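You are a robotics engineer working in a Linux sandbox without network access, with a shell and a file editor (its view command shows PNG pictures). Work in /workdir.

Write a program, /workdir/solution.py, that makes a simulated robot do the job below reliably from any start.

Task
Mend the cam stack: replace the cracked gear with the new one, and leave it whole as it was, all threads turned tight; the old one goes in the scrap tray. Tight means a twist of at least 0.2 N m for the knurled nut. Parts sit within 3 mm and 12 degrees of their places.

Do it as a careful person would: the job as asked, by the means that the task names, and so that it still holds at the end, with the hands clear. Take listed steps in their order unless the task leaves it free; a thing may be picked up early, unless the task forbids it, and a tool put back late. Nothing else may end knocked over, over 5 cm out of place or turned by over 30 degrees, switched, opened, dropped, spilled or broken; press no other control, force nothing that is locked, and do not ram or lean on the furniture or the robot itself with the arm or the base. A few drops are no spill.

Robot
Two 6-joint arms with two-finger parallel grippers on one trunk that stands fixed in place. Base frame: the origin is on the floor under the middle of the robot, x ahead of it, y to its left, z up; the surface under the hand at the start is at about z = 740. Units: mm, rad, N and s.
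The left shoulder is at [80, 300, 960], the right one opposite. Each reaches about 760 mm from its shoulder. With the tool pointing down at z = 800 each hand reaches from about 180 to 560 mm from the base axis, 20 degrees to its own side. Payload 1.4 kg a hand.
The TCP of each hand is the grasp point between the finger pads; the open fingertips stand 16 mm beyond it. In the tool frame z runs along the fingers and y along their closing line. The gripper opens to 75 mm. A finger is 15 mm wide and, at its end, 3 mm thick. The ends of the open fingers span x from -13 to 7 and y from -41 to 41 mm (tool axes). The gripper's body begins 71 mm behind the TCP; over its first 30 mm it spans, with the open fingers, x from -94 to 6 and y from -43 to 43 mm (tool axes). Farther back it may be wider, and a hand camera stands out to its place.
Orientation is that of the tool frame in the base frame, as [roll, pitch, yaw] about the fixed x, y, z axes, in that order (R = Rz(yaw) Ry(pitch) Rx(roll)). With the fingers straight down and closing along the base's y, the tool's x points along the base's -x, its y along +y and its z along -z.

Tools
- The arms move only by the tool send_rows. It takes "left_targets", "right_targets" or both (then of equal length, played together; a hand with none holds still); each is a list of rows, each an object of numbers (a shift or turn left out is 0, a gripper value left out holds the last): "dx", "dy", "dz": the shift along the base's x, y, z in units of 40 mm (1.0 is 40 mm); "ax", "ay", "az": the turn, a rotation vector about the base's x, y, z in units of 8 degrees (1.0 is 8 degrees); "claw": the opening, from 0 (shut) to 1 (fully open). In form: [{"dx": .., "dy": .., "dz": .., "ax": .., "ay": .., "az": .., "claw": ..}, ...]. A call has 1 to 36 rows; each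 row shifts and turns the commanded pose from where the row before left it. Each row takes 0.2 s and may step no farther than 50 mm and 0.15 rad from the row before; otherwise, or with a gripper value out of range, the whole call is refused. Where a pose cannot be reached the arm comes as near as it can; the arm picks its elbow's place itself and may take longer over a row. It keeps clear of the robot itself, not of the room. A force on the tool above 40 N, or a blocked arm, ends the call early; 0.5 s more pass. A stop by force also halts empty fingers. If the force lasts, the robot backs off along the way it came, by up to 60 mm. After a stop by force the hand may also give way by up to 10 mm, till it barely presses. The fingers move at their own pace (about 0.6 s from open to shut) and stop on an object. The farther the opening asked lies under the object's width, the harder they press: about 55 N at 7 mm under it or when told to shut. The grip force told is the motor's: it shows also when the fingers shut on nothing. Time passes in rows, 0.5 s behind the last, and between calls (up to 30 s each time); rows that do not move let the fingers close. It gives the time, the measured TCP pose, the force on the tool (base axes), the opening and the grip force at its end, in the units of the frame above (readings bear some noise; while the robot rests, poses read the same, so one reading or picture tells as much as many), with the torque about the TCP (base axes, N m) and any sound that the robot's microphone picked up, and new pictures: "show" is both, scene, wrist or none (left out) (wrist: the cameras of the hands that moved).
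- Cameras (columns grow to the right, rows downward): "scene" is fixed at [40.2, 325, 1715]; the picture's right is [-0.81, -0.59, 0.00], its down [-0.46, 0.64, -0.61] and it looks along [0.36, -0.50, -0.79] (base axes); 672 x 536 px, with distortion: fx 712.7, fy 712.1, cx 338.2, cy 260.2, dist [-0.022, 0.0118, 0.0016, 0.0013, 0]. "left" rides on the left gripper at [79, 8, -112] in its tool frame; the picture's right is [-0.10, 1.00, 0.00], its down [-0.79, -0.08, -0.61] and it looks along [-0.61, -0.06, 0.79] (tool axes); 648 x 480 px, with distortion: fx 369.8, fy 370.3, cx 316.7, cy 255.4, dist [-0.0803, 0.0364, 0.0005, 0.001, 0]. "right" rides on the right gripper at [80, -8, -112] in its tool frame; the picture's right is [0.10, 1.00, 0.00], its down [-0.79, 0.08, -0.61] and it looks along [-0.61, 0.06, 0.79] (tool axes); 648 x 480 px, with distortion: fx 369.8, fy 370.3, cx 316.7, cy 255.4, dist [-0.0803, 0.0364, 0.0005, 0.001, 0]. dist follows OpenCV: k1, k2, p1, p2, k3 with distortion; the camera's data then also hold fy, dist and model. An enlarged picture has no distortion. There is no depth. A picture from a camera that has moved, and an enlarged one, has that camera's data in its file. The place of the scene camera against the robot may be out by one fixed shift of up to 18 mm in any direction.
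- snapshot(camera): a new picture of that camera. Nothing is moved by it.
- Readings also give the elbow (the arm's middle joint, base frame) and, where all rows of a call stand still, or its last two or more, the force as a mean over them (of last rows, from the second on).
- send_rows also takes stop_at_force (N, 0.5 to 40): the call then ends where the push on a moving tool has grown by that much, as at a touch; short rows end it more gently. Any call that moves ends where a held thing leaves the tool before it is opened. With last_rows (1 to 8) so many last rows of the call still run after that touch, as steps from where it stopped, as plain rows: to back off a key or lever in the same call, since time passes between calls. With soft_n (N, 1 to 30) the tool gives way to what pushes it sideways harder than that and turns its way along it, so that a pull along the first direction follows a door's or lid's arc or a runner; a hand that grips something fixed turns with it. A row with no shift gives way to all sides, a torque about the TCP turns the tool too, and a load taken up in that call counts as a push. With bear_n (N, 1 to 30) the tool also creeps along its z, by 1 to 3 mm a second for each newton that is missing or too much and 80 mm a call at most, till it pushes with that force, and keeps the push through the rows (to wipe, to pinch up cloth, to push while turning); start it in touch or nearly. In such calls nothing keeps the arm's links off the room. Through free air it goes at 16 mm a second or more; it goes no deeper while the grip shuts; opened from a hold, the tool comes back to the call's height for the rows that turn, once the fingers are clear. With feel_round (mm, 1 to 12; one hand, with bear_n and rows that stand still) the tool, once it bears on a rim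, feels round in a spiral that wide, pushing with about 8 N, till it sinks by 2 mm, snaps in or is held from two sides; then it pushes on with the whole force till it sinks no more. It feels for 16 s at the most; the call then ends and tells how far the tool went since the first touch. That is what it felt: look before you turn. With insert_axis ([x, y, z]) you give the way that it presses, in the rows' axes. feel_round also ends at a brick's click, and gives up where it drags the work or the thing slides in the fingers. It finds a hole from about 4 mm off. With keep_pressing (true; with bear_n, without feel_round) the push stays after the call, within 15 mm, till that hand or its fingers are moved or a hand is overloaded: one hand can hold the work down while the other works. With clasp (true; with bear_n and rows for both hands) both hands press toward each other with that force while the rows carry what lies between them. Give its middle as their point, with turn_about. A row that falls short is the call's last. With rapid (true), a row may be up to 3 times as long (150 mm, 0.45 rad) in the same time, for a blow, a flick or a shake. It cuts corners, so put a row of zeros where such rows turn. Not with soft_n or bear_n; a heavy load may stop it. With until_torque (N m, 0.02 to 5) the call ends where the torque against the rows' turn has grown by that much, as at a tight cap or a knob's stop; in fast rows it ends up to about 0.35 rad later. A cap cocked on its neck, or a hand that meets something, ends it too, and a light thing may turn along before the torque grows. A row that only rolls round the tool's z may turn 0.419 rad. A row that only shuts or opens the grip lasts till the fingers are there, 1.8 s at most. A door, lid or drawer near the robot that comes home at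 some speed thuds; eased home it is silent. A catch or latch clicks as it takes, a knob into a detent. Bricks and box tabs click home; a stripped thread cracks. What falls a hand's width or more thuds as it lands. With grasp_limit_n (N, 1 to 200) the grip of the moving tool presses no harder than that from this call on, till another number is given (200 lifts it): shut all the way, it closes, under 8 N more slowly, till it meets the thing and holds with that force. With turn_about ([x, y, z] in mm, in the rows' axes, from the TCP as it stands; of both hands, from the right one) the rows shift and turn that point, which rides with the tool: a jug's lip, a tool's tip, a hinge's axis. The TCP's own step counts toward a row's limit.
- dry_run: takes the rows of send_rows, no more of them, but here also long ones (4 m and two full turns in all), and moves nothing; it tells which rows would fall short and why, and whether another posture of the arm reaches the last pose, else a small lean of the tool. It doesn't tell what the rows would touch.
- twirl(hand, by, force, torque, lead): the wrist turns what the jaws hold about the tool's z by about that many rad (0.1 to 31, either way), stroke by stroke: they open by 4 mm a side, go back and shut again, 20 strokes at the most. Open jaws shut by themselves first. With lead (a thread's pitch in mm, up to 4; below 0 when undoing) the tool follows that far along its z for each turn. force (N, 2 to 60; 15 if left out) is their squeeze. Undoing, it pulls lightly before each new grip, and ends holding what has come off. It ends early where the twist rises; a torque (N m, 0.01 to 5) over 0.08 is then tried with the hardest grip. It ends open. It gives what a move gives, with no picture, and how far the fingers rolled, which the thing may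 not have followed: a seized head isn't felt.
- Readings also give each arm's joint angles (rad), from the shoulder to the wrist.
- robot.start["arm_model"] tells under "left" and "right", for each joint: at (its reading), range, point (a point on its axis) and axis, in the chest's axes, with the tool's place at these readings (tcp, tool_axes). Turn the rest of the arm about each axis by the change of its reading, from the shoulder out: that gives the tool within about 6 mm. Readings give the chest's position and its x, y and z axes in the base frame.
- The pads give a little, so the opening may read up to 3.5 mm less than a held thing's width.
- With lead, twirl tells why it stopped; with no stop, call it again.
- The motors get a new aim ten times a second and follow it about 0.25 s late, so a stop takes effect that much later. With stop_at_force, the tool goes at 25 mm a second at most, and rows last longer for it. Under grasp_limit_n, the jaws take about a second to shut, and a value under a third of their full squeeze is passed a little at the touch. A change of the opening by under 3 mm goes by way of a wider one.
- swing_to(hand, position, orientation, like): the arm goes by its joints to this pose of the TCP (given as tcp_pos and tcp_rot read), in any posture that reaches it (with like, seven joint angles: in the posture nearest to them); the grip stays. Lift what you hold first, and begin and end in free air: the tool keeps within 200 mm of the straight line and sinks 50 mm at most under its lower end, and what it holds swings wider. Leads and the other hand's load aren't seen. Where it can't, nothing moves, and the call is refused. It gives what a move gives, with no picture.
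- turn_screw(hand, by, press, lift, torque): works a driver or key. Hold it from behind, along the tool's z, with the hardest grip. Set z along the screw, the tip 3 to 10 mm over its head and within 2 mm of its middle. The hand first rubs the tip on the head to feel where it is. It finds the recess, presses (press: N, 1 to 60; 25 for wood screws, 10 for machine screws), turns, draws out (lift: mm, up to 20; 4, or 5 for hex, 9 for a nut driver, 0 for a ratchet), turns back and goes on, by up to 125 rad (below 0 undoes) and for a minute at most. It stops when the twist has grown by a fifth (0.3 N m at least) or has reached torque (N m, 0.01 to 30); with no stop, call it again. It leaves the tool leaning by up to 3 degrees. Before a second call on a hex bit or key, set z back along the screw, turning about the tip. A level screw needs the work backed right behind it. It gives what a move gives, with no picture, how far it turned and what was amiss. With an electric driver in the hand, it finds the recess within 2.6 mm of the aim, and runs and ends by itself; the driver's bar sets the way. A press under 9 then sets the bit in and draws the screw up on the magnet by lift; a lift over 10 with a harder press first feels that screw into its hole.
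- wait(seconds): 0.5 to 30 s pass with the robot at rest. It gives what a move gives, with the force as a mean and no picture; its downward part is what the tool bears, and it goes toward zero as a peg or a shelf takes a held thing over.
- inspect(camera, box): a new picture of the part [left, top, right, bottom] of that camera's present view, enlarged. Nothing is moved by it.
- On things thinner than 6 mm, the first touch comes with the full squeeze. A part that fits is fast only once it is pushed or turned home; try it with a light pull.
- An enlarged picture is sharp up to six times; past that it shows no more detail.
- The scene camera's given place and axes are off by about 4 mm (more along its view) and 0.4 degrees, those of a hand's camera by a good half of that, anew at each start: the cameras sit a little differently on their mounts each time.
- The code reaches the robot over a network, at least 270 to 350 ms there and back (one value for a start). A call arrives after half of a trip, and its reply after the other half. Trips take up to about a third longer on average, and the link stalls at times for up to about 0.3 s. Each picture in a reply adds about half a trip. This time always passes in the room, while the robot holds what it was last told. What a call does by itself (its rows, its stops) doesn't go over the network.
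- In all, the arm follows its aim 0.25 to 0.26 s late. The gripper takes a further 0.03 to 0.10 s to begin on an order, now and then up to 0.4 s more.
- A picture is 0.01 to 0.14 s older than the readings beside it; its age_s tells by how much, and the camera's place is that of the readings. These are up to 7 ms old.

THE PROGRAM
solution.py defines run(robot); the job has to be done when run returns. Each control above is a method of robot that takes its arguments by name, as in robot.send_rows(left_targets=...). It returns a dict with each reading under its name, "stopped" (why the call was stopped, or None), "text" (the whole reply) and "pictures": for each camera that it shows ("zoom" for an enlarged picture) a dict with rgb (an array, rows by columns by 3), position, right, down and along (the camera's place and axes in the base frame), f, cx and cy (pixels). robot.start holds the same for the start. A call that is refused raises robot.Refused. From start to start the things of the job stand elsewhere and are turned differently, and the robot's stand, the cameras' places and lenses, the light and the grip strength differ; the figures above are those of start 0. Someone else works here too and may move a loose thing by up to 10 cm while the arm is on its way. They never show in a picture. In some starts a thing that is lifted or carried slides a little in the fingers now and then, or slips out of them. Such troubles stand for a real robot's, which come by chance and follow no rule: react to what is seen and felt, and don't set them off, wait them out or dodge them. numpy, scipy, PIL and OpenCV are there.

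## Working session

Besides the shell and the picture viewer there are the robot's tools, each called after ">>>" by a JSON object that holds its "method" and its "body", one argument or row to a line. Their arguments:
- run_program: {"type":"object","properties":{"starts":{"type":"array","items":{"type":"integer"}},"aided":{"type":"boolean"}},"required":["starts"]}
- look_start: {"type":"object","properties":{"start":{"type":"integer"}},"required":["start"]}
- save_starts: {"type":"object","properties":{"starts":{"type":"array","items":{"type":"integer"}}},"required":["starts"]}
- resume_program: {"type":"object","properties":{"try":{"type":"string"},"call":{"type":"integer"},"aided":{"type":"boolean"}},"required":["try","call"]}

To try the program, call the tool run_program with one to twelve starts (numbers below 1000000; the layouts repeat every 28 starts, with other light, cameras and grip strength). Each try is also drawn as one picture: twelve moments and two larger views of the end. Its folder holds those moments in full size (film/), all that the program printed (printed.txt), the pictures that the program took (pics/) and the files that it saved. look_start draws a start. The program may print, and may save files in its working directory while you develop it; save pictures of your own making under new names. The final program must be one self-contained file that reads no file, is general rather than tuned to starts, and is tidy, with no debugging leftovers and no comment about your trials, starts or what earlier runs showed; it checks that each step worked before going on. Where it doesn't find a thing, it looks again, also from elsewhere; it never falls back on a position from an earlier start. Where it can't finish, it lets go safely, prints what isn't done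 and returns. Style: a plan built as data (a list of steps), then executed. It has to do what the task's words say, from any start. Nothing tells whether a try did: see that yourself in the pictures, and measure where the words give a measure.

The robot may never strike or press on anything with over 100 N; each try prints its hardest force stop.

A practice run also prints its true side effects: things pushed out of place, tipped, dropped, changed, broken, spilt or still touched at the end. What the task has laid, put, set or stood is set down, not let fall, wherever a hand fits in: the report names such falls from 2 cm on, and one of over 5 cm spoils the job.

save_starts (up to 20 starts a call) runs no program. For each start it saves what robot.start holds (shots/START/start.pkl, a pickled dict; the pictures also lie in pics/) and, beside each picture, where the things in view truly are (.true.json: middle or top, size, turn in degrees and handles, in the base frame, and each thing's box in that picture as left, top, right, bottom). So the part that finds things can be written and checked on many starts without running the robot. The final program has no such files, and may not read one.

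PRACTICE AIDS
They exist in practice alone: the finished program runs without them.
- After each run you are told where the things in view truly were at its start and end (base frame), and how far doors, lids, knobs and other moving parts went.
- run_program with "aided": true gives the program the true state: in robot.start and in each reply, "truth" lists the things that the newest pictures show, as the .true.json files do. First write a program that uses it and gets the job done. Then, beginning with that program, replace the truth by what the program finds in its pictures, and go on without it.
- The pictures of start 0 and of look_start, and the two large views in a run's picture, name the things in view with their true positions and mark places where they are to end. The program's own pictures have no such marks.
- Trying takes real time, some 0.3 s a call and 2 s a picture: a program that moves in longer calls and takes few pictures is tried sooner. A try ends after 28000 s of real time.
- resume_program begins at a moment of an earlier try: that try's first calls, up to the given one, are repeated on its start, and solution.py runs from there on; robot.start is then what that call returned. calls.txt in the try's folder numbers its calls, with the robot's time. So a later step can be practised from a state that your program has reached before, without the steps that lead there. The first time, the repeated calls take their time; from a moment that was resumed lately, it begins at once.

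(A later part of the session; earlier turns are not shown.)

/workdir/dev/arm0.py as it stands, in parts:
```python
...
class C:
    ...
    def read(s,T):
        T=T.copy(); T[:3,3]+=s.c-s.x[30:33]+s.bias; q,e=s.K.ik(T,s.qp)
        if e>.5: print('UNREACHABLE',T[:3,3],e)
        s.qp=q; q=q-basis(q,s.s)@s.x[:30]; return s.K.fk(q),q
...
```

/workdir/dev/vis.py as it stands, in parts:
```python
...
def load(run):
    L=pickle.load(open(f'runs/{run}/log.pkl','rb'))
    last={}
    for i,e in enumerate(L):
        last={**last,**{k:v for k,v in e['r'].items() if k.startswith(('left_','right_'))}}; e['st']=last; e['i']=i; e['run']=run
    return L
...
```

```bash
cd /workdir; grep -a "^TIGHT" runs/*/out.txt | cut -c1-150; ls runs | wc -l; nproc
```

```text
runs/018_start29/out.txt:TIGHT 159 -111 -108 -97 -92 -92 -92 -92 -91 xyz 0,0,865 0,0,854 0,-2,845 0,0,835
runs/018_start33/out.txt:TIGHT -127 -83 -90 -91 -90 -90 -91 -90 -90 xyz 0,0,865 0,0,854 0,-1,845 0,0,835
runs/018_start39/out.txt:TIGHT -66 -76 -87 -94 -90 -90 -90 -90 -90 xyz 0,0,865 0,0,854 0,-1,845 1,0,835
runs/018_start43/out.txt:TIGHT -71 -79 -90 -90 -90 -90 -90 -90 -90 xyz 0,0,865 0,0,854 0,-1,845 0,0,835
runs/018_start46/out.txt:TIGHT -96 -80 -90 -90 -89 -89 -90 -90 -90 xyz 0,0,865 0,0,854 0,-1,845 0,0,835
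runs/018_start55/out.txt:TIGHT -102 -79 -90 -90 -90 -90 -90 -90 -90 xyz 0,0,865 0,0,854 0,-1,845 0,0,835
runs/022_start57/out.txt:TIGHT -101 -79 -90 -90 -90 -90 -90 -90 -90 xyz 0,0,865 0,0,854 0,-1,845 0,0,835
runs/022_start58/out.txt:TIGHT -12 -137 -108 -100 -94 -92 -92 -91 -91 xyz 0,0,864 0,0,854 0,-1,845 0,0,835
runs/022_start58/out.txt:TIGHT -12 -128 -96 -96 -90 -90 -91 -90 -91 xyz 0,0,864 0,0,854 0,-1,845 0,0,835
runs/022_start60/out.txt:TIGHT -120 -82 -90 -90 -90 -90 -90 -90 -90 xyz 0,0,865 0,0,854 0,-1,845 0,0,835
runs/022_start63/out.txt:TIGHT -108 -83 -90 -90 -90 -90 -90 -90 -90 xyz 0,0,865 0,0,854 0,-1,845 0,0,835
runs/022_start64/out.txt:TIGHT -117 -85 -90 -90 -90 -90 -91 -90 -90 xyz 0,0,865 0,0,854 0,-1,845 0,0,835
runs/022_start65/out.txt:TIGHT -109 -75 -90 -90 -90 -90 -90 -90 -90 xyz 0,0,865 0,0,854 0,-1,845 0,1,835
runs/022_start68/out.txt:TIGHT -107 -84 -90 -90 -90 -90 -90 -90 -90 xyz 0,0,865 0,0,854 0,0,845 0,1,835
runs/022_start69/out.txt:TIGHT -110 -86 -90 -90 -90 -90 -90 -90 -91 xyz 0,0,865 0,0,854 0,-1,845 0,1,835
runs/022_start73/out.txt:TIGHT -66 -87 -90 -90 -90 -90 -90 -90 -90 xyz 0,0,865 0,0,854 0,-1,845 0,0,835
runs/022_start76/out.txt:TIGHT -113 -82 -90 -91 -90 -90 -90 -90 -91 xyz 0,0,865 0,0,854 0,-1,845 0,0,835
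runs/025_start100/out.txt:TIGHT -113 -77 -90 -90 -90 -90 -91 -90 -90 xyz 0,0,865 0,0,854 0,-1,845 0,0,835
runs/025_start102/out.txt:TIGHT -103 -82 -90 -90 -90 -90 -90 -90 -90 xyz 0,0,865 0,0,854 1,-1,845 0,0,835
runs/025_start103/out.txt:TIGHT 21 164 -108 -102 -97 -95 -93 -92 -92 xyz 0,0,864 0,0,854 0,-2,845 0,0,835
runs/025_start103/out.txt:TIGHT 21 172 -96 -96 -92 -92 -91 -91 -92 xyz 0,0,864 0,0,854 0,-1,845 0,0,835
runs/025_start107/out.txt:TIGHT 71 135 -108 -102 -93 -92 -92 -92 -91 xyz 0,0,864 0,0,853 0,-2,845 0,0,835
runs/025_start84/out.txt:TIGHT -105 -72 -90 -90 -89 -89 -90 -90 -90 xyz 0,0,865 0,0,854 0,0,845 0,1,835
runs/025_start87/out.txt:TIGHT -110 -81 -90 -90 -90 -90 -90 -90 -90 xyz 0,0,865 0,0,854 1,-1,845 0,0,835
runs/025_start89/out.txt:TIGHT 4 -75 -90 -90 -90 -90 -90 -90 -91 xyz 0,0,865 0,0,854 0,-1,845 0,0,835
runs/025_start90/out.txt:TIGHT -77 -80 -90 -90 -90 -90 -90 -90 -90 xyz 0,0,865 0,0,854 0,-1,845 0,0,835
runs/025_start94/out.txt:TIGHT 85 -140 -108 -102 -94 -92 -92 -91 -92 xyz 0,0,864 0,0,854 0,-2,845 0,0,835
runs/025_start94/out.txt:TIGHT 85 -132 -96 -96 -91 -91 -91 -91 -92 xyz 0,0,864 0,0,854 0,-1,845 0,0,835
runs/025_start95/out.txt:TIGHT -64 -74 -90 -90 -90 -90 -89 -90 -90 xyz 0,0,865 0,0,854 0,-1,845 0,0,835
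runs/025_start98/out.txt:TIGHT -67 -77 -91 -90 -90 -90 -90 -90 -90 xyz 0,0,865 0,0,854 0,-1,845 0,0,835
runs/025_start99/out.txt:TIGHT 115 -81 -90 -90 -90 -90 -90 -90 -90 xyz 0,0,865 0,0,854 0,-1,845 0,0,835
runs/027_start2/out.txt:TIGHT 55 -136 -105 -105 -105 -95 -94 -93 -91 xyz 0,0,864 0,0,853 0,-1,845 0,-1,835
runs/027_start3/out.txt:TIGHT 74 -142 -109 -101 -101 -90 -89 -89 -89 xyz 0,0,864 0,0,853 0,-2,845 0,0,835
runs/027_start4/out.txt:TIGHT 62 -135 -105 -105 -105 -95 -94 -92 -91 xyz 0,0,864 0,0,853 0,-1,845 0,-1,835
runs/027_start5/out.txt:TIGHT 43 -134 -105 -105 -105 -94 -93 -92 -91 xyz 0,0,864 0,0,853 0,-1,845 0,-1,835
runs/028_start84/out.txt:TIGHT -103 -72 -90 -90 -89 -89 -90 -90 -90 xyz 0,0,865 0,0,854 0,0,845 0,1,835
runs/030_start0/out.txt:TIGHT -95 -79 -90 -82 -82 -89 -89 -89 -89 xyz 0,0,865 0,0,854 0,-1,845 0,0,835
runs/030_start1/out.txt:TIGHT -100 -83 -90 -83 -83 -89 -89 -89 -89 xyz 0,0,865 0,0,854 0,-1,845 0,0,835
runs/030_start2/out.txt:TIGHT -99 -82 -82 -82 -82 -89 -89 -89 -89 xyz 0,0,865 0,0,854 0,-1,845 0,0,835
runs/030_start3/out.txt:TIGHT -107 -72 -90 -82 -82 -89 -89 -89 -89 xyz 0,0,865 0,0,854 1,-1,845 0,0,835
runs/030_start4/out.txt:TIGHT -108 -80 -81 -81 -81 -87 -87 -87 -87 xyz 0,0,865 0,0,854 0,-1,845 0,0,835
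runs/030_start5/out.txt:TIGHT 11 -89 -90 -90 -90 -89 -89 -89 -89 xyz 0,0,865 0,0,854 0,-1,845 0,0,835
runs/030_start6/out.txt:TIGHT -115 -83 -89 -89 -89 -89 -89 -89 -89 xyz 0,0,865 0,0,854 0,-1,845 0,0,835
runs/030_start7/out.txt:TIGHT -104 -13 -90 -81 -81 -89 -89 -89 -89 xyz 0,0,865 0,0,854 1,-1,845 0,0,835
runs/031_start112/out.txt:TIGHT -103 -81 -90 -97 -90 -91 -91 -90 -89 xyz 0,0,865 0,0,854 0,-1,845 0,0,835
runs/031_start113/out.txt:TIGHT -104 -79 -90 -90 -90 -90 -90 -90 -91 xyz 0,0,865 0,0,854 0,-1,845 0,0,835
runs/031_start115/out.txt:TIGHT -118 -80 -90 -90 -90 -90 -90 -90 -90 xyz 0,0,865 0,0,854 0,-1,845 0,0,835
runs/031_start117/out.txt:TIGHT 0 -89 -91 -91 -90 -91 -91 -91 -91 xyz 0,0,865 0,0,854 0,-1,845 0,0,835
runs/031_start117/out.txt:TIGHT 1 -89 -90 -91 -90 -91 -91 -91 -91 xyz 0,0,865 0,0,854 0,-1,845 0,0,835
runs/031_start119/out.txt:TIGHT -116 -79 -90 -90 -90 -90 -90 -90 -90 xyz 0,0,865 0,0,854 0,-1,845 0,0,835
runs/031_start119/out.txt:TIGHT -114 -79 -90 -90 -90 -90 -90 -90 -90 xyz 0,0,865 0,0,854 0,-1,845 0,0,835
runs/031_start121/out.txt:TIGHT -114 -81 -90 -91 -90 -90 -90 -90 -90 xyz 0,0,865 0,0,854 0,0,845 0,0,835
runs/031_start124/out.txt:TIGHT -115 -77 -90 -90 -90 -90 -91 -90 -90 xyz 0,0,865 0,0,854 0,-1,845 0,0,835
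runs/031_start126/out.txt:TIGHT -71 -81 -90 -90 -90 -90 -90 -90 -89 xyz 0,0,865 0,0,854 0,-1,845 0,0,835
runs/031_start129/out.txt:TIGHT -72 -80 -90 -90 -90 -90 -90 -90 -90 xyz 0,0,865 0,0,854 0,-1,845 0,0,835
runs/031_start133/out.txt:TIGHT -110 -80 -90 -90 -90 -90 -91 -90 -90 xyz 0,0,865 0,0,854 0,-1,845 0,0,835
runs/031_start136/out.txt:TIGHT -160 -78 -90 -90 -90 -90 -90 -90 -90 xyz 0,0,865 0,0,854 0,-1,845 0,-1,835
runs/031_start136/out.txt:TIGHT -159 -78 -90 -90 -90 -90 -90 -90 -90 xyz 0,0,865 0,0,854 0,-1,845 0,-1,835
runs/031_start138/out.txt:TIGHT -65 -86 -90 -90 -90 -90 -90 -90 -90 xyz 0,0,865 0,0,854 0,-1,845 0,0,835
runs/031_start138/out.txt:TIGHT -65 -86 -90 -90 -90 -90 -90 -90 -90 xyz 0,0,865 0,0,854 0,-1,845 0,0,835
runs/033_start107/out.txt:TIGHT 71 142 -97 -97 -93 -92 -92 -92 -91 xyz 0,0,864 0,0,853 0,-1,845 0,-1,835
runs/034_start107/out.txt:TIGHT 71 142 -98 -98 -92 -92 -92 -91 -91 xyz 0,0,864 0,0,853 0,-1,845 0,-1,835
runs/034_start107/out.txt:TIGHT 116 175 -90 -90 -90 -90 -90 -90 -88 xyz 0,0,865 0,0,854 0,-1,845 0,0,835
runs/037_start209/out.txt:TIGHT -64 -80 -90 -90 -89 -90 -90 -90 -90 xyz 0,0,865 0,0,854 0,0,845 0,0,835
runs/037_start212/out.txt:TIGHT 85 -135 -108 -102 -95 -94 -94 -94 -91 xyz 0,0,864 0,0,854 0,-2,845 0,0,835
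runs/037_start222/out.txt:TIGHT -58 -76 -90 -90 -90 -90 -90 -90 -90 xyz 0,0,865 0,0,854 0,-1,845 0,0,835
runs/037_start224/out.txt:TIGHT -102 -80 -88 -90 -90 -90 -91 -90 -90 xyz 0,0,865 0,0,854 0,-1,845 0,-1,835
runs/037_start225/out.txt:TIGHT -103 -82 -89 -90 -90 -90 -90 -90 -91 xyz 0,0,865 0,0,854 0,-1,845 0,0,835
runs/037_start226/out.txt:TIGHT -67 -84 -90 -90 -90 -90 -90 -90 -90 xyz 0,0,865 0,0,854 0,-1,845 0,0,835
runs/037_start227/out.txt:TIGHT -116 -79 -91 -91 -91 -91 -91 -91 -91 xyz 0,0,865 0,0,854 0,-1,845 0,0,835
142
2
```

```bash
cd /workdir; cat > tmp/thr.py <<'EOF'
import pickle,glob,sys,re,numpy as np
wrap=lambda a:(a+180)%360-180
for f in sorted(glob.glob('runs/0[123]*_start*/out.txt')):
    T=open(f,errors='ignore').read()
    if '\nTIGHT' not in T or 'put the nut on' not in T: continue
    try: L=pickle.load(open(f.replace('out.txt','log.pkl'),'rb'))
    except Exception as e: print(f,e); continue
    m=list(re.finditer(r'=== \S+ tighten the nut  call (\d+)',T))
    if not m: continue
    a=int(m[0].group(1)); seq=[]
    rest=T[m[0].end():]; tight=re.search(r'\nTIGHT (.*)',rest).group(1)
    b=int(re.findall(r'\n  (\d+) t\d+ send',rest[:rest.index('\nTIGHT')])[-1])
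    for i in range(a-3,b+1):
        t=[t for t in (L[i]['r'].get('truth') or []) if t['name']=='knurled nut']
        if t: seq.append((i,t[0]['yaw'],t[0]['centre'][2]))
    if not seq: print(f,'no truth'); continue
    y=np.array([s[1] for s in seq],float); z=np.array([s[2] for s in seq],float)
    d=np.diff(y); d=(d-40)%360-320
    cum=np.r_[0,np.cumsum(d)]
    k=cum<-250
    z0=(z[k]-cum[k]/360*1.25)
    print(f[5:18], 'D' if int(tight.split()[2])<-100 else ' ', 'y0 %4d z %s total %5d z0 %.2f (%.2f..%.2f) zend %.2f'%(y[0],z[:6],cum[-1],z0.mean(),z0.max()-.5,z0.min()+.5,z0.mean()+cum[-1]/360*1.25))
EOF
python3 tmp/thr.py
```

```text
018_start29/o D y0  171 z [872. 872. 872. 872. 872. 872.] total -2172 z0 872.29 (872.22..872.28) zend 864.75
018_start33/o   y0  157 z [872. 872. 872. 872. 872. 872.] total -2084 z0 872.19 (872.21..872.24) zend 864.95
018_start39/o   y0 -142 z [872. 872. 872. 872. 872. 872.] total -2084 z0 872.20 (872.06..872.30) zend 864.96
018_start43/o   y0 -151 z [872. 872. 872. 872. 872. 872.] total -2080 z0 872.20 (872.08..872.26) zend 864.98
018_start46/o   y0 -171 z [872. 872. 872. 872. 872. 872.] total -2085 z0 872.19 (872.22..872.24) zend 864.95
018_start55/o   y0 -179 z [872. 872. 872. 872. 872. 872.] total -2083 z0 872.21 (872.22..872.29) zend 864.98
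022_start57/o   y0 -177 z [872. 872. 872. 872. 872. 872.] total -2084 z0 872.21 (872.22..872.28) zend 864.97
022_start58/o D y0   75 z [872. 872. 872. 872. 872. 872.] total -2247 z0 872.34 (872.25..872.26) zend 864.54
022_start60/o   y0  165 z [872. 872. 872. 872. 872. 872.] total -2085 z0 872.21 (872.21..872.28) zend 864.97
022_start63/o   y0  176 z [872. 872. 872. 872. 872. 872.] total -2084 z0 872.21 (872.21..872.28) zend 864.97
022_start64/o   y0  167 z [872. 872. 872. 872. 872. 872.] total -2084 z0 872.22 (872.22..872.28) zend 864.99
022_start65/o   y0  174 z [872. 872. 872. 872. 872. 872.] total -2083 z0 872.22 (872.22..872.27) zend 864.98
022_start68/o   y0  176 z [874. 872. 872. 872. 872. 872.] total -2083 z0 872.21 (872.22..872.29) zend 864.98
022_start69/o   y0  174 z [872. 872. 872. 872. 872. 872.] total -2084 z0 872.20 (872.07..872.30) zend 864.97
022_start73/o   y0 -142 z [872. 872. 872. 872. 872. 872.] total -2084 z0 872.22 (872.07..872.30) zend 864.98
022_start76/o   y0  172 z [872. 872. 872. 872. 872. 872.] total -2085 z0 872.23 (872.22..872.27) zend 864.99
025_start100/   y0  171 z [872. 872. 872. 872. 872. 872.] total -2084 z0 872.21 (872.22..872.27) zend 864.97
025_start102/   y0 -179 z [872. 872. 872. 872. 872. 872.] total -2084 z0 872.22 (872.22..872.30) zend 864.99
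025_start103/ D y0  101 z [873. 872. 872. 872. 872. 872.] total -2240 z0 872.34 (872.26..872.27) zend 864.56
025_start107/ D y0  178 z [872. 872. 872. 872. 872. 872.] total -2267 z0 872.28 (872.25..872.25) zend 864.41
025_start84/o   y0  180 z [874. 872. 872. 872. 872. 872.] total -2085 z0 872.22 (872.22..872.24) zend 864.98
025_start87/o   y0  174 z [872. 872. 872. 872. 872. 872.] total -2084 z0 872.22 (872.22..872.30) zend 864.99
025_start89/o   y0  -73 z [872. 872. 872. 872. 872. 872.] total -2083 z0 872.20 (872.22..872.25) zend 864.97
025_start90/o   y0 -153 z [872. 872. 872. 872. 872. 872.] total -2084 z0 872.19 (872.06..872.30) zend 864.95
025_start94/o D y0  166 z [872. 872. 872. 872. 872. 872.] total -2241 z0 872.34 (872.25..872.25) zend 864.56
025_start95/o   y0 -140 z [872. 872. 872. 872. 872. 872.] total -2084 z0 872.23 (872.08..872.31) zend 864.99
025_start98/o   y0 -141 z [872. 872. 872. 872. 872. 872.] total -2086 z0 872.22 (872.06..872.30) zend 864.97
025_start99/o   y0   38 z [872. 872. 872. 872. 872. 872.] total -2083 z0 872.23 (872.11..872.31) zend 865.00
031_start112/   y0 -177 z [872. 872. 872. 872. 872. 872.] total -2086 z0 872.27 (872.24..872.25) zend 865.03
031_start113/   y0  180 z [873. 872. 872. 872. 872. 872.] total -2084 z0 872.26 (872.22..872.24) zend 865.02
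031_start115/   y0  166 z [872. 872. 872. 872. 872. 872.] total -2084 z0 872.27 (872.23..872.24) zend 865.03
031_start117/   y0  -75 z [872. 872. 872. 872. 872. 872.] total -2085 z0 872.21 (872.24..872.25) zend 864.97
031_start119/   y0  169 z [872. 872. 872. 872. 872. 872.] total -2085 z0 872.26 (872.23..872.25) zend 865.03
031_start121/   y0  169 z [872. 872. 872. 872. 872. 872.] total -2083 z0 872.23 (872.22..872.24) zend 865.00
031_start124/   y0  169 z [872. 872. 872. 872. 872. 872.] total -2084 z0 872.23 (872.23..872.24) zend 865.00
031_start126/   y0 -146 z [872. 872. 872. 872. 872. 872.] total -2085 z0 872.20 (872.22..872.24) zend 864.96
031_start129/   y0 -147 z [872. 872. 872. 872. 872. 872.] total -2085 z0 872.21 (872.22..872.24) zend 864.97
031_start133/   y0  172 z [872. 872. 872. 872. 872. 872.] total -2082 z0 872.25 (872.22..872.24) zend 865.02
031_start136/   y0  124 z [872. 872. 872. 872. 872. 872.] total -2084 z0 872.27 (872.23..872.24) zend 865.03
031_start138/   y0 -140 z [873. 872. 872. 872. 872. 872.] total -2085 z0 872.22 (872.23..872.25) zend 864.98/workdir/tmp/thr.py:22: RuntimeWarning: Mean of empty slice.
  print(f[5:18], 'D' if int(tight.split()[2])<-100 else ' ', 'y0 %4d z %s total %5d z0 %.2f (%.2f..%.2f) zend %.2f'%(y[0],z[:6],cum[-1],z0.mean(),z0.max()-.5,z0.min()+.5,z0.mean()+cum[-1]/360*1.25))
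numpy/_core/_methods.py:144: RuntimeWarning: invalid value encountered in scalar divide
  ret = ret.dtype.type(ret / rcount)
Traceback (most recent call last):
  File "/workdir/tmp/thr.py", line 22, in <module>
    print(f[5:18], 'D' if int(tight.split()[2])<-100 else ' ', 'y0 %4d z %s total %5d z0 %.2f (%.2f..%.2f) zend %.2f'%(y[0],z[:6],cum[-1],z0.mean(),z0.max()-.5,z0.min()+.5,z0.mean()+cum[-1]/360*1.25))
                                                                                                                                                    ~~~~~~^^
ValueError: zero-size array to reduction operation maximum which has no identity
```

```bash
cd /workdir; ls runs | tr '\n' ' '; ls runs/027_start2 | grep -v "^i0" ; grep -a -v "learn\|look" runs/027_start2/out.txt | sed -n '/=== 4/,$p' | cut -c1-190 | grep -a -v "climb spot" | head -120
```

```text
003_start2 004_start10 004_start2 004_start5 005_start10 005_start5 006_start5 007_start10 007_start5 008_start5 009_start5 010_start0 010_start10 010_start5 011_start0 011_start5 012_start0 012_start10 012_start3 012_start5 013_start0 014_start0 015_start0 015_start5 016_start0 016_start10 016_start3 016_start5 017_start1 017_start15 017_start18 017_start2 018_start29 018_start30 018_start32 018_start33 018_start35 018_start36 018_start39 018_start43 018_start46 018_start48 018_start50 018_start55 019_start48 020_start48 021_start48 022_start57 022_start58 022_start60 022_start63 022_start64 022_start65 022_start68 022_start69 022_start73 022_start76 022_start77 022_start78 023_start77 024_start78 025_start100 025_start102 025_start103 025_start107 025_start84 025_start87 025_start89 025_start90 025_start94 025_start95 025_start98 025_start99 026_start0 026_start1 026_start2 026_start3 026_start4 026_start5 027_start0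 027_start1 027_start2 027_start3 027_start4 027_start5 028_start84 029_start84 030_start0 030_start1 030_start2 030_start3 030_start4 030_start5 030_start6 030_start7 031_start112 031_start113 031_start115 031_start117 031_start119 031_start121 031_start124 031_start126 031_start129 031_start133 031_start136 031_start138 032_start107 033_start107 034_start107 035_start200 035_start201 035_start202 035_start203 035_start204 035_start205 035_start206 035_start207 035_start208 035_start209 035_start210 035_start211 036_start212 036_start213 036_start214 036_start215 036_start216 036_start217 036_start218 036_start219 036_start220 036_start221 036_start222 036_start223 037_start209 037_start212 037_start215 037_start222 037_start224 037_start225 037_start226 037_start227 calls.txt
film
film.png
log.pkl
out.txt
pics
printed.txt
solution.py
```

```bash
cd /workdir; for r in 026_start0 027_start2 030_start0; do echo "#### $r"; sed -n '/^STATE=/,$p' runs/$r/solution.py | cut -c1-170 | tail -n +2; done; for s in 0 1 2 3 4 5; do echo "027_$s"; grep -a -v "^  " runs/027_start$s/out.txt | cut -c1-200|tail -12; done
```

```text
#### 026_start0
def _yaws():
    return _tr().split(' xyz')[0].split()[:4]
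def ramp(job, sign, limit, moved=5, steps=25, size=1.0):
    arm = job.arm; y0 = float(_yaws()[0]); out = []
    for k in range(steps):
        T = arm.true(arm.links.inverse(arm.aim), arm.x)
        with contextlib.redirect_stdout(io.StringIO()):
            arm.send([arm.reading(flat(0, 0, 0, sign * size) @ T)])
        y = float(_yaws()[0]); out.append('%.2f/%d%s' % (arm.twist, wrap(y - y0), LOG[-1]['r'].get('heard', '')))
        if abs(arm.twist) > limit or abs(wrap(y - y0)) >= moved: break
    print('RAMP', sign, limit, ' '.join(out), '|', *_yaws(), 'h %.1f' % heading_of(arm.tool()))
def regrip(job, h=30):
    job.close_on_nut(h, 8, HARDEST)
def _run(robot):
    job = Job(robot); job.make_room(); job.survey(); arm = job.arm
    regrip(job); print('START', *_yaws())
    ramp(job, 1, 0.9, 6)
    v = int(robot.start['right_tcp_pos'][0] * 10 + robot.start['right_tcp_pos'][1] * 10) % 2
    print('VARIANT', v)
    if v:
        job.stroke(heading_of(arm.tool()), 130, 8, 0); regrip(job, 120)
        print('STOP', job.stroke(120, -60, 8, 0, until_torque=0.2), '%.2f' % arm.twist, *_yaws())
        ramp(job, -1, 0.35, 20); regrip(job); ramp(job, 1, 0.9, 4)
    for limit in (0.25, 0.45, 0.6, 1.2):
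        regrip(job); ramp(job, -1, limit, 30, 45); regrip(job); ramp(job, 1, 0.9, 4)
    arm.send([41]); job.withdraw()
#### 027_start2
def _yaws():
    return _tr().split(' xyz')[0].split()[:4]
def ramp(job, sign, limit, moved=5, steps=25, size=3.0):
    arm = job.arm; y0 = float(_yaws()[0]); out = []
    for k in range(steps):
        T = arm.true(arm.links.inverse(arm.aim), arm.x)
        with contextlib.redirect_stdout(io.StringIO()):
            arm.send([arm.reading(flat(0, 0, 0, sign * size) @ T)])
        y = float(_yaws()[0]); out.append('%.2f/%d%s' % (arm.twist, wrap(y - y0), LOG[-1]['r'].get('heard', '')))
        if abs(arm.twist) > limit or abs(wrap(y - y0)) >= moved: break
    print('RAMP', sign, limit, ' '.join(out[:4] + ['..'] + out[-5:] if len(out) > 10 else out), '|', *_yaws(), 'h %.1f Fz %.0f' % (heading_of(arm.tool()), LOG[-1]['r']['r
def regrip(job, h=100, dz=0):
    job.close_on_nut(h, 8, HARDEST)
    if dz: job.arm.send([raised(job.arm.aim, dz)])
    print('GRIP dz', dz, 'tip z %.1f' % tip_height(job.arm.tool()))
def _run(robot):
    job = Job(robot); job.make_room(); job.survey(); arm = job.arm
    g = [t for t in robot.start['truth'] if t['name'] == 'new gear'][0]['centre'][0]
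    v = {368: 0, 535: 0, 569: 1, 351: 1, 402: 2, 316: 2}[int(g)]
    print('VARIANT', v)
    if v == 0:
        regrip(job, 100, -6); ramp(job, -1, 0.45, 100, 35)
        regrip(job, 100, 6); ramp(job, -1, 0.45, 170, 55)
        regrip(job, 100, 0); ramp(job, -1, 0.45, 170, 55)
    else:
        job.find(job.new); job.find(job.tray)
        for s in ((job.unscrew,), (job.set_aside, job.nut), (job.fit, job.nut)): _attempt(job, 'x', *s)
        if v == 2:
            stroke = Job.stroke
            Job.stroke = lambda job, a, b, lean, push, **o: stroke(job, a, b, lean, 2 if 'until_torque' in o else push, **o)
        _attempt(job, 'x', job.tighten)
        regrip(job, 100, 0); ramp(job, -1, 0.45, 170, 55)
        regrip(job, 100, 6); ramp(job, -1, 0.45, 170, 55)
        regrip(job, 0, 0); ramp(job, 1, 0.9, 8)
        regrip(job, 100, 0); ramp(job, -1, 0.45, 170, 55)
    arm.send([41]); job.withdraw()
#### 030_start0
def _yaws():
    return _tr().split(' xyz')[0].split()[:7]
def ramp(job, sign, limit, moved=5, steps=25, size=1.0, which=0):
    arm = job.arm; y0 = float(_yaws()[which]); out = []
    for k in range(steps):
        T = arm.true(arm.links.inverse(arm.aim), arm.x)
        with contextlib.redirect_stdout(io.StringIO()):
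            arm.send([arm.reading(flat(0, 0, 0, sign * size) @ T)])
        y = float(_yaws()[which]); out.append('%.2f/%d' % (arm.twist, wrap(y - y0)))
        if abs(arm.twist) > limit or abs(wrap(y - y0)) >= moved: break
    print('RAMP', sign, limit, ' '.join(out), '|', *_yaws())
def hold_test(job):
    job.close_on_nut(40, 8, HARDEST); ramp(job, 1, 0.3, 4, 8, 1.5); job.arm.send([41]); job.withdraw()
def _run(robot):
    job = Job(robot)
    v = int(robot.start['right_tcp_pos'][0] * 10 + robot.start['right_tcp_pos'][1] * 10) % 4
    k = (0, 1, 0, 3)[v]; print('VARIANT', v, 'cams', k)
    cams = job.cams[6 - k:]
    steps = [(job.make_room,), (job.survey,), (job.find, job.new), (job.find, job.tray), (job.unscrew,), (job.set_aside, job.nut), (job.set_aside, job.plate),
             *((job.set_aside, c) for c in cams[::-1]), *((job.fit, c) for c in cams), (job.fit, job.plate), (job.fit, job.nut)]
    for s in steps:
        if not _attempt(job, 'x', *s): print('FAILED'); return
    print('BEFORE', _tr())
    _attempt(job, 'x', job.tighten); hold_test(job)
027_0
VARIANT 0
GRIP dz -6 tip z 864.8
RAMP -1 0.45 0.11/-2 0.13/-4 0.18/-7 0.21/-10 .. 0.24/-65 0.26/-68 0.28/-71 0.27/-74 0.54/-75 | -165 -92 -91 -91 h 23.4 Fz 1
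GRIP dz 6 tip z 864.0
RAMP -1 0.45 0.39/0 0.36/0 0.50/0 | -165 -92 -91 -91 h 94.9 Fz -1
GRIP dz 0 tip z 865.7
RAMP -1 0.45 0.45/0 0.48/0 | -165 -91 -91 -91 h 97.5 Fz -0
END t 94 wall 226
027_1
VARIANT 0
GRIP dz -6 tip z 862.8
RAMP -1 0.45 0.14/-1 0.12/-4 0.25/-7 0.22/-10 .. 0.24/-65 0.25/-68 0.27/-71 0.25/-74 0.50/-75 | -165 -92 -91 -91 h 23.5 Fz 2
GRIP dz 6 tip z 865.1
RAMP -1 0.45 0.35/0 0.46/0 | -165 -92 -91 -91 h 97.4 Fz -4
GRIP dz 0 tip z 866.1
RAMP -1 0.45 0.32/0 0.49/0 | -165 -91 -91 -91 h 97.6 Fz 1
END t 100 wall 236
027_2
VARIANT 1
TIGHT 55 -136 -105 -105 -105 -95 -94 -93 -91 xyz 0,0,864 0,0,853 0,-1,845 0,-1,835
GRIP dz 0 tip z 864.1
RAMP -1 0.45 0.37/-1 0.60/-1 | 55 -136 -105 -105 h 98.8 Fz 0
GRIP dz 6 tip z 864.6
RAMP -1 0.45 0.36/-1 0.59/-1 | 55 -136 -104 -104 h 99.0 Fz -2
GRIP dz 0 tip z 863.3
RAMP 1 0.9 -0.12/1 -0.16/3 -0.21/7 -0.21/9 | 65 -132 -102 -102 h 9.9 Fz 0
GRIP dz 0 tip z 864.4
RAMP -1 0.45 0.14/-1 0.22/-4 0.22/-6 0.25/-9 0.60/-11 | 55 -136 -104 -104 h 89.6 Fz -0
END t 482 wall 808
027_3
VARIANT 1
TIGHT 74 -142 -109 -101 -101 -90 -89 -89 -89 xyz 0,0,864 0,0,853 0,-2,845 0,0,835
GRIP dz 0 tip z 864.5
RAMP -1 0.45 0.50/0 | 74 -142 -108 -101 h 99.9 Fz -0
GRIP dz 6 tip z 865.1
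RAMP -1 0.45 0.29/0 0.53/0 | 74 -141 -107 -101 h 98.4 Fz -2
GRIP dz 0 tip z 863.2
RAMP 1 0.9 -0.08/2 -0.19/4 -0.21/7 -0.18/10 | 84 -134 -102 -99 h 10.1 Fz 0
GRIP dz 0 tip z 863.8
RAMP -1 0.45 0.17/-1 0.20/-3 0.24/-6 0.32/-9 0.54/-10 | 74 -141 -106 -100 h 89.4 Fz -1
END t 484 wall 834
027_4
VARIANT 2
TIGHT 62 -135 -105 -105 -105 -95 -94 -92 -91 xyz 0,0,864 0,0,853 0,-1,845 0,-1,835
GRIP dz 0 tip z 864.0
RAMP -1 0.45 0.41/0 0.53/0 | 62 -134 -104 -104 h 98.0 Fz 0
GRIP dz 6 tip z 863.4
RAMP -1 0.45 0.38/0 0.52/0 | 62 -133 -103 -103 h 98.6 Fz -1
GRIP dz 0 tip z 865.6
RAMP 1 0.9 -0.14/2 -0.21/4 -0.22/7 -0.26/10 | 72 -128 -101 -101 h 9.7 Fz 0
GRIP dz 0 tip z 863.5
RAMP -1 0.45 0.12/-2 0.25/-4 0.26/-7 0.22/-10 0.49/-11 | 62 -133 -103 -103 h 89.6 Fz -0
END t 492 wall 850
027_5
VARIANT 2
TIGHT 43 -134 -105 -105 -105 -94 -93 -92 -91 xyz 0,0,864 0,0,853 0,-1,845 0,-1,835
GRIP dz 0 tip z 864.7
RAMP -1 0.45 0.32/0 0.53/0 | 43 -134 -105 -105 h 97.8 Fz 0
GRIP dz 6 tip z 865.3
RAMP -1 0.45 0.43/0 0.53/0 | 43 -134 -104 -104 h 98.7 Fz 0
GRIP dz 0 tip z 865.0
RAMP 1 0.9 -0.11/2 -0.18/4 -0.21/7 -0.20/10 | 53 -129 -102 -102 h 10.0 Fz 2
GRIP dz 0 tip z 864.9
RAMP -1 0.45 0.13/-1 0.23/-3 0.23/-6 0.23/-9 0.56/-10 | 43 -134 -104 -104 h 89.9 Fz -0
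END t 530 wall 869
```

```bash
cd /workdir; cat > tmp/pl.py <<'EOF'
import glob,re,numpy as np
for f in sorted(glob.glob('runs/0[123]*_start*/out.txt')):
    T=open(f,errors='ignore').read()
    m=re.search(r'=== \S+ fit the pressure plate',T)
    if '\nTIGHT' not in T or not m: continue
    rest=T[m.end():]; tight=re.search(r'\nTIGHT (.*)',rest).group(1).split()
    seg=rest[:rest.index('put the nut on')].split('\n')
    k=max(i for i,l in enumerate(seg) if 'claw 49' in l)
    sends=[l for l in seg[:k+1] if ' send ' in l][-3:]
    out=[]
    for l in sends:
        t=re.search(r'tip \[(.*?)\].*lead \[(.*?)\].*F \[(.*?)\]',l)
        tip,lead,F=(np.array(x.split(),float) for x in t.groups())
        out.append('%5.1f %5.1f %5.1f l%5.1f F%3.0f'%(*tip,lead[2],F[2]))
    held=[l for l in seg[:k] if 'plate held' in l][-1]; hs=[l for l in seg[:seg.index(held)] if ' send ' in l][-1]
    zt=float(re.search(r'tip \[(.*?)\]',hs).group(1).split()[2]); zp=float(re.search(r'\[(.*?)\]',held).group(1).split()[2])
    after=[l for l in seg[k:] if 'plate climb' in l][-1]
    print(f[5:17],'D' if int(tight[2])<-100 else ' ','depth %.1f'%(zp-zt),' | '.join(out), after[after.index('TRUE'):], len(re.findall('fit the pressure plate:',rest)))
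EOF
python3 tmp/pl.py
```

```text
018_start29/ D depth 2.8   0.2  -0.3 857.2 l -0.9 F  0 |   0.2  -0.2 854.8 l -1.0 F  0 |  -0.3  -0.4 854.8 l -1.0 F -0 TRUE off [-0.   0.1 -0.5] yaw -11 tilt 0 0
018_start33/   depth 5.8  -2.1   1.7 854.6 l -2.1 F -0 |  -1.8   1.2 851.9 l -2.6 F  4 |  -2.3   0.9 851.0 l -1.7 F -0 TRUE off [-0.1 -0.  -0.5] yaw -7 tilt 0 0
018_start39/   depth 5.7  -1.1   0.6 855.3 l -1.4 F  0 |  -0.3  -0.6 852.0 l -2.3 F  2 |   2.6   2.3 851.7 l -2.1 F  2 TRUE off [-0.1 -0.  -0.5] yaw -14 tilt 0 0
018_start43/   depth 5.8  -0.3   1.1 853.2 l -2.2 F -2 |   0.6  -0.8 851.6 l  2.4 F  0 |   0.1  -0.9 851.2 l  2.8 F  1 TRUE off [-0.   0.1  0.3] yaw -11 tilt 0 0
018_start46/   depth 3.9   1.5  -1.0 857.1 l -3.4 F  1 |   0.7  -1.1 853.6 l -3.4 F  0 |  -0.5  -1.4 850.8 l -0.6 F  0 TRUE off [-0.1 -0.  -0.5] yaw -10 tilt 0 0
018_start55/   depth 6.4   0.3   0.2 854.9 l -5.9 F  0 |   0.0   0.1 851.7 l -6.8 F  3 |   1.3   1.2 851.1 l -6.3 F  1 TRUE off [-0.1 -0.1 -0.6] yaw -12 tilt 0 0
022_start57/   depth 5.7   1.9  -2.2 856.1 l -4.2 F  0 |   1.4  -2.0 852.3 l -1.0 F -0 |   1.4  -2.0 852.3 l -1.0 F  0 TRUE off [-0.2 -0.2 -0.4] yaw -11 tilt 0 0
022_start58/ D depth 4.9   0.1  -0.2 856.3 l -4.0 F -0 |   0.2  -0.3 853.3 l -2.3 F  2 |  -0.7  -0.7 850.8 l  0.2 F  1 TRUE off [-0.   0.1  0.1] yaw -12 tilt 0 0
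022_start60/   depth 3.0   1.4   0.1 859.7 l -4.4 F  0 |   0.6  -0.3 855.1 l  3.0 F -0 |   0.5  -0.3 855.1 l  3.0 F -0 TRUE off [-0.1  0.1 -0.6] yaw -9 tilt 0 0
022_start63/   depth 5.3  -0.6   1.0 855.4 l -2.7 F  0 |  -0.6   0.9 852.3 l -3.3 F  2 |  -0.9   0.5 851.2 l -2.2 F  0 TRUE off [0.  0.1 0.4] yaw -8 tilt 0 0
022_start64/   depth 5.4  -0.1   0.3 856.0 l -5.7 F -1 |  -0.5   0.3 852.0 l -6.4 F  1 |  -0.6   0.3 851.9 l -5.9 F  1 TRUE off [-0.   0.1 -0.5] yaw -6 tilt 0 0
022_start65/   depth 4.3   0.2  -0.8 855.8 l -2.4 F -0 |   0.4  -0.4 853.4 l -3.4 F  0 |   0.8  -0.3 852.4 l -2.4 F  1 TRUE off [0.1 0.2 0.2] yaw -16 tilt 0 0
022_start68/   depth 5.0  -1.1   0.0 853.9 l -6.6 F  1 |  -1.1   0.5 851.9 l -4.5 F  0 |  -0.7   0.8 851.9 l -4.5 F -0 TRUE off [-0.1  0.1 -0.2] yaw -10 tilt 0 0
022_start69/   depth 5.6   0.1   0.3 856.2 l -8.6 F  1 |  -0.3  -0.2 852.4 l -8.7 F  4 |   2.1   2.3 851.7 l -7.8 F  1 TRUE off [-0.1  0.  -0. ] yaw -6 tilt 0 0
022_start73/   depth 5.3  -0.4   0.1 867.8 l  1.3 F -1 |   0.2  -0.3 853.3 l -2.2 F -0 |   0.1  -0.4 853.4 l -2.4 F -0 TRUE off [-0.1 -0.   0.1] yaw -5 tilt 0 0
022_start76/   depth 5.9   0.9   0.3 870.5 l -2.4 F  0 |   0.4   0.2 852.7 l -0.9 F -0 |  -0.1   0.1 850.3 l  1.5 F -1 TRUE off [-0.   0.1 -0.1] yaw -9 tilt 0 0
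025_start100   depth 5.3   0.4  -0.1 856.0 l -1.2 F  0 |   0.6  -0.4 852.4 l -2.2 F  1 |   0.7  -0.4 852.4 l -2.2 F  0 TRUE off [ 0.   0.2 -0.2] yaw -13 tilt 0 0
025_start102   depth 3.6   0.6  -0.8 857.5 l -1.3 F  0 |   0.5  -0.1 853.8 l -1.7 F  0 |   0.5   0.0 853.8 l -1.7 F  0 TRUE off [ 0.   0.2 -0.6] yaw -9 tilt 0 0
025_start103 D depth 3.8   1.1  -0.4 856.8 l  0.8 F -1 |   0.8  -0.5 853.9 l  0.2 F  1 |   1.0  -0.7 854.1 l  0.1 F  0 TRUE off [-0.   0.1 -0.2] yaw -1 tilt 0 0
025_start107 D depth 5.7   1.3  -0.3 854.2 l  1.1 F -1 |   1.3  -0.3 852.3 l  5.5 F  0 |   1.2  -0.0 852.2 l  5.7 F  0 TRUE off [0.  0.2 0.1] yaw -11 tilt 0 0
025_start84/   depth 3.5  -0.5  -0.1 855.2 l -0.4 F  1 |  -0.6  -0.2 854.0 l -1.0 F  1 |  -1.6  -0.3 853.7 l -0.7 F  0 TRUE off [-0.1 -0.  -0.3] yaw -18 tilt 0 0
025_start87/   depth 3.4   1.6  -0.1 858.1 l -4.3 F  0 |   1.1  -0.6 854.8 l -5.4 F  1 |   0.7  -0.9 854.0 l -4.6 F  1 TRUE off [ 0.   0.1 -0.6] yaw -9 tilt 0 0
025_start89/   depth 2.6   0.1  -0.1 858.1 l -5.0 F -0 |  -0.2  -0.2 854.7 l -3.7 F  1 |  -0.6  -0.4 854.0 l -3.0 F  0 TRUE off [-0.1 -0.1 -0.5] yaw -15 tilt 0 1
025_start90/   depth 5.3   1.6  -1.1 854.4 l -0.1 F  1 |   1.2  -0.9 851.7 l  3.9 F  0 |   0.9  -1.1 851.5 l  4.1 F  0 TRUE off [-0.1 -0.1 -0.5] yaw -10 tilt 0 0
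025_start94/ D depth 3.4   1.3  -0.4 855.9 l -2.9 F  1 |   1.0  -0.4 854.0 l -3.6 F  2 |   1.1  -1.0 853.8 l -3.3 F  1 TRUE off [-0.   0.  -0.2] yaw -12 tilt 0 0
025_start95/   depth 3.7  -0.3  -0.0 857.8 l -6.0 F  2 |  -0.6  -0.6 853.5 l -6.4 F  2 |  -1.5  -0.3 851.6 l -4.4 F -0 TRUE off [-0.1  0.1 -0.5] yaw -17 tilt 0 0
025_start98/   depth 4.2   1.0  -1.1 855.9 l -0.9 F  0 |   1.1  -1.0 853.2 l -1.7 F  1 |   0.4  -1.3 851.4 l  0.2 F -0 TRUE off [-0.1  0.  -0.3] yaw -14 tilt 0 0
025_start99/   depth 3.6   0.1   0.3 855.5 l -0.7 F -0 |  -0.0   0.1 853.4 l -4.3 F  0 |  -0.5   0.1 852.2 l -3.2 F  0 TRUE off [-0.1 -0.  -0.5] yaw -8 tilt 0 0
031_start112   depth 3.7   1.1  -0.2 855.5 l -5.0 F -1 |   0.9  -0.5 853.3 l -4.9 F  2 |   1.2  -0.4 852.5 l -4.1 F -0 TRUE off [-0.1  0.  -0.5] yaw -9 tilt 0 0
031_start113   depth 4.9   0.9  -0.8 854.5 l -2.4 F  1 |   1.4  -0.7 852.9 l -2.7 F  2 |   0.3  -1.0 850.8 l -0.6 F -0 TRUE off [-0.   0.1 -0.3] yaw -12 tilt 0 0
031_start115   depth 3.8  -0.1  -0.4 857.2 l -3.9 F  1 |   0.3  -0.6 853.4 l -4.2 F  0 |   0.6  -0.2 852.4 l -3.0 F -0 TRUE off [ 0.1  0.2 -0.3] yaw -11 tilt 0 0
031_start117   depth 4.2   0.4   0.8 859.3 l  0.8 F  0 |  -1.3   0.3 853.9 l  1.9 F  0 |  -1.6   0.2 853.9 l  1.9 F -0 TRUE off [ 0.9 -0.1 -0.8] yaw -2 tilt 0 0
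031_start119   depth 5.2   2.4  -1.0 855.1 l -0.3 F  0 |   2.3  -1.2 852.1 l -0.5 F  0 |   2.4  -1.5 851.8 l -0.2 F -0 TRUE off [0.  0.1 0.2] yaw -12 tilt 0 0
031_start121   depth 3.5   1.2  -1.5 856.2 l -4.5 F  1 |   0.8  -0.7 854.2 l -5.2 F -1 |   0.6  -0.4 854.3 l -5.3 F  0 TRUE off [ 0.   0.2 -0.5] yaw -9 tilt 0 0
031_start124   depth 4.1  -0.9   0.3 856.0 l -4.8 F  1 |  -0.9   0.7 853.5 l -5.2 F  2 |  -1.4   0.4 853.0 l -4.7 F  0 TRUE off [-0.1 -0.  -0.2] yaw -13 tilt 0 0
031_start126   depth 4.8   1.2  -0.9 853.9 l -1.2 F -0 |   1.1  -0.7 853.9 l -1.5 F  1 |   1.0  -0.9 852.9 l -0.6 F -0 TRUE off [0.  0.1 0.1] yaw -10 tilt 0 0
031_start129   depth 4.7  -0.8   1.2 854.2 l -2.5 F  1 |   0.3   0.9 853.8 l -2.5 F -0 |   0.7   1.0 853.8 l -2.6 F  0 TRUE off [0.1 0.3 0.2] yaw -10 tilt 0 0
031_start133   depth 3.2   0.8  -0.9 858.4 l -4.2 F  1 |   0.7  -0.4 855.0 l -5.0 F  0 |   0.3  -0.7 853.7 l -3.7 F  1 TRUE off [-0.1  0.  -0.2] yaw -10 tilt 0 0
031_start136   depth 3.2   1.7  -1.1 858.8 l -3.5 F  0 |   1.9  -1.0 855.1 l -4.4 F  1 |   1.0  -1.6 851.1 l -0.4 F  0 TRUE off [-0.1 -0.1 -0.2] yaw -13 tilt 0 0
031_start138   depth 4.8   0.2   0.1 855.3 l -4.9 F  0 |   0.0  -0.1 852.8 l -5.4 F  1 |  -0.3  -0.3 852.0 l -4.6 F  0 TRUE off [-0.1 -0.1 -0.6] yaw -5 tilt 0 0
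034_start107   depth 4.2   1.3  -0.8 855.6 l  5.5 F -1 |   1.3  -1.0 853.7 l -2.1 F  0 |   1.1  -1.0 853.4 l -1.9 F  0 TRUE off [-0.1  0.  -0.3] yaw 93 tilt 0 0
037_start209   depth 2.7   1.8  -1.5 856.0 l  1.3 F  1 |   1.6  -1.5 855.1 l -5.2 F  5 |   2.7  -1.5 854.8 l -4.9 F  2 TRUE off [-0.1 -0.1  0.1] yaw -11 tilt 0 1
037_start212 D depth 5.8   0.3  -0.2 855.2 l -0.7 F  1 |   0.1  -0.2 851.8 l -1.3 F  3 |  -0.0  -0.4 849.3 l  1.1 F  1 TRUE off [-0.1 -0.  -0.3] yaw -9 tilt 0 0
037_start222   depth 3.6  -0.4  -0.0 858.3 l -5.0 F  0 |   0.1   0.3 854.3 l -5.5 F  1 |   0.2   0.1 853.1 l -4.3 F  0 TRUE off [ 0.   0.2 -0.3] yaw -16 tilt 0 1
037_start224   depth 3.0   1.1  -0.9 857.0 l -1.8 F -0 |   1.3  -0.7 854.5 l -3.5 F  3 |   1.1  -0.5 854.5 l -3.5 F  1 TRUE off [-0.1  0.  -0.3] yaw -11 tilt 0 0
037_start225   depth 3.9  -0.3  -0.1 856.9 l -1.4 F -0 |  -0.1   0.0 853.6 l -1.8 F  1 |  -0.5  -0.2 850.0 l  1.8 F -0 TRUE off [-0.1 -0.  -0.2] yaw -11 tilt 0 0
037_start226   depth 3.7  -0.1  -0.4 855.9 l -4.4 F  0 |   0.1  -0.3 854.1 l -5.1 F  1 |  -0.7  -1.2 851.2 l -2.2 F  0 TRUE off [-0.1 -0.1 -0.3] yaw -6 tilt 0 0
037_start227   depth 4.2   0.9  -0.4 856.2 l -0.1 F -0 |   1.2  -0.4 853.9 l  1.4 F  0 |   1.2  -0.7 852.9 l  2.5 F  0 TRUE off [0.1 0.2 0.4] yaw -12 tilt 0 1
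```

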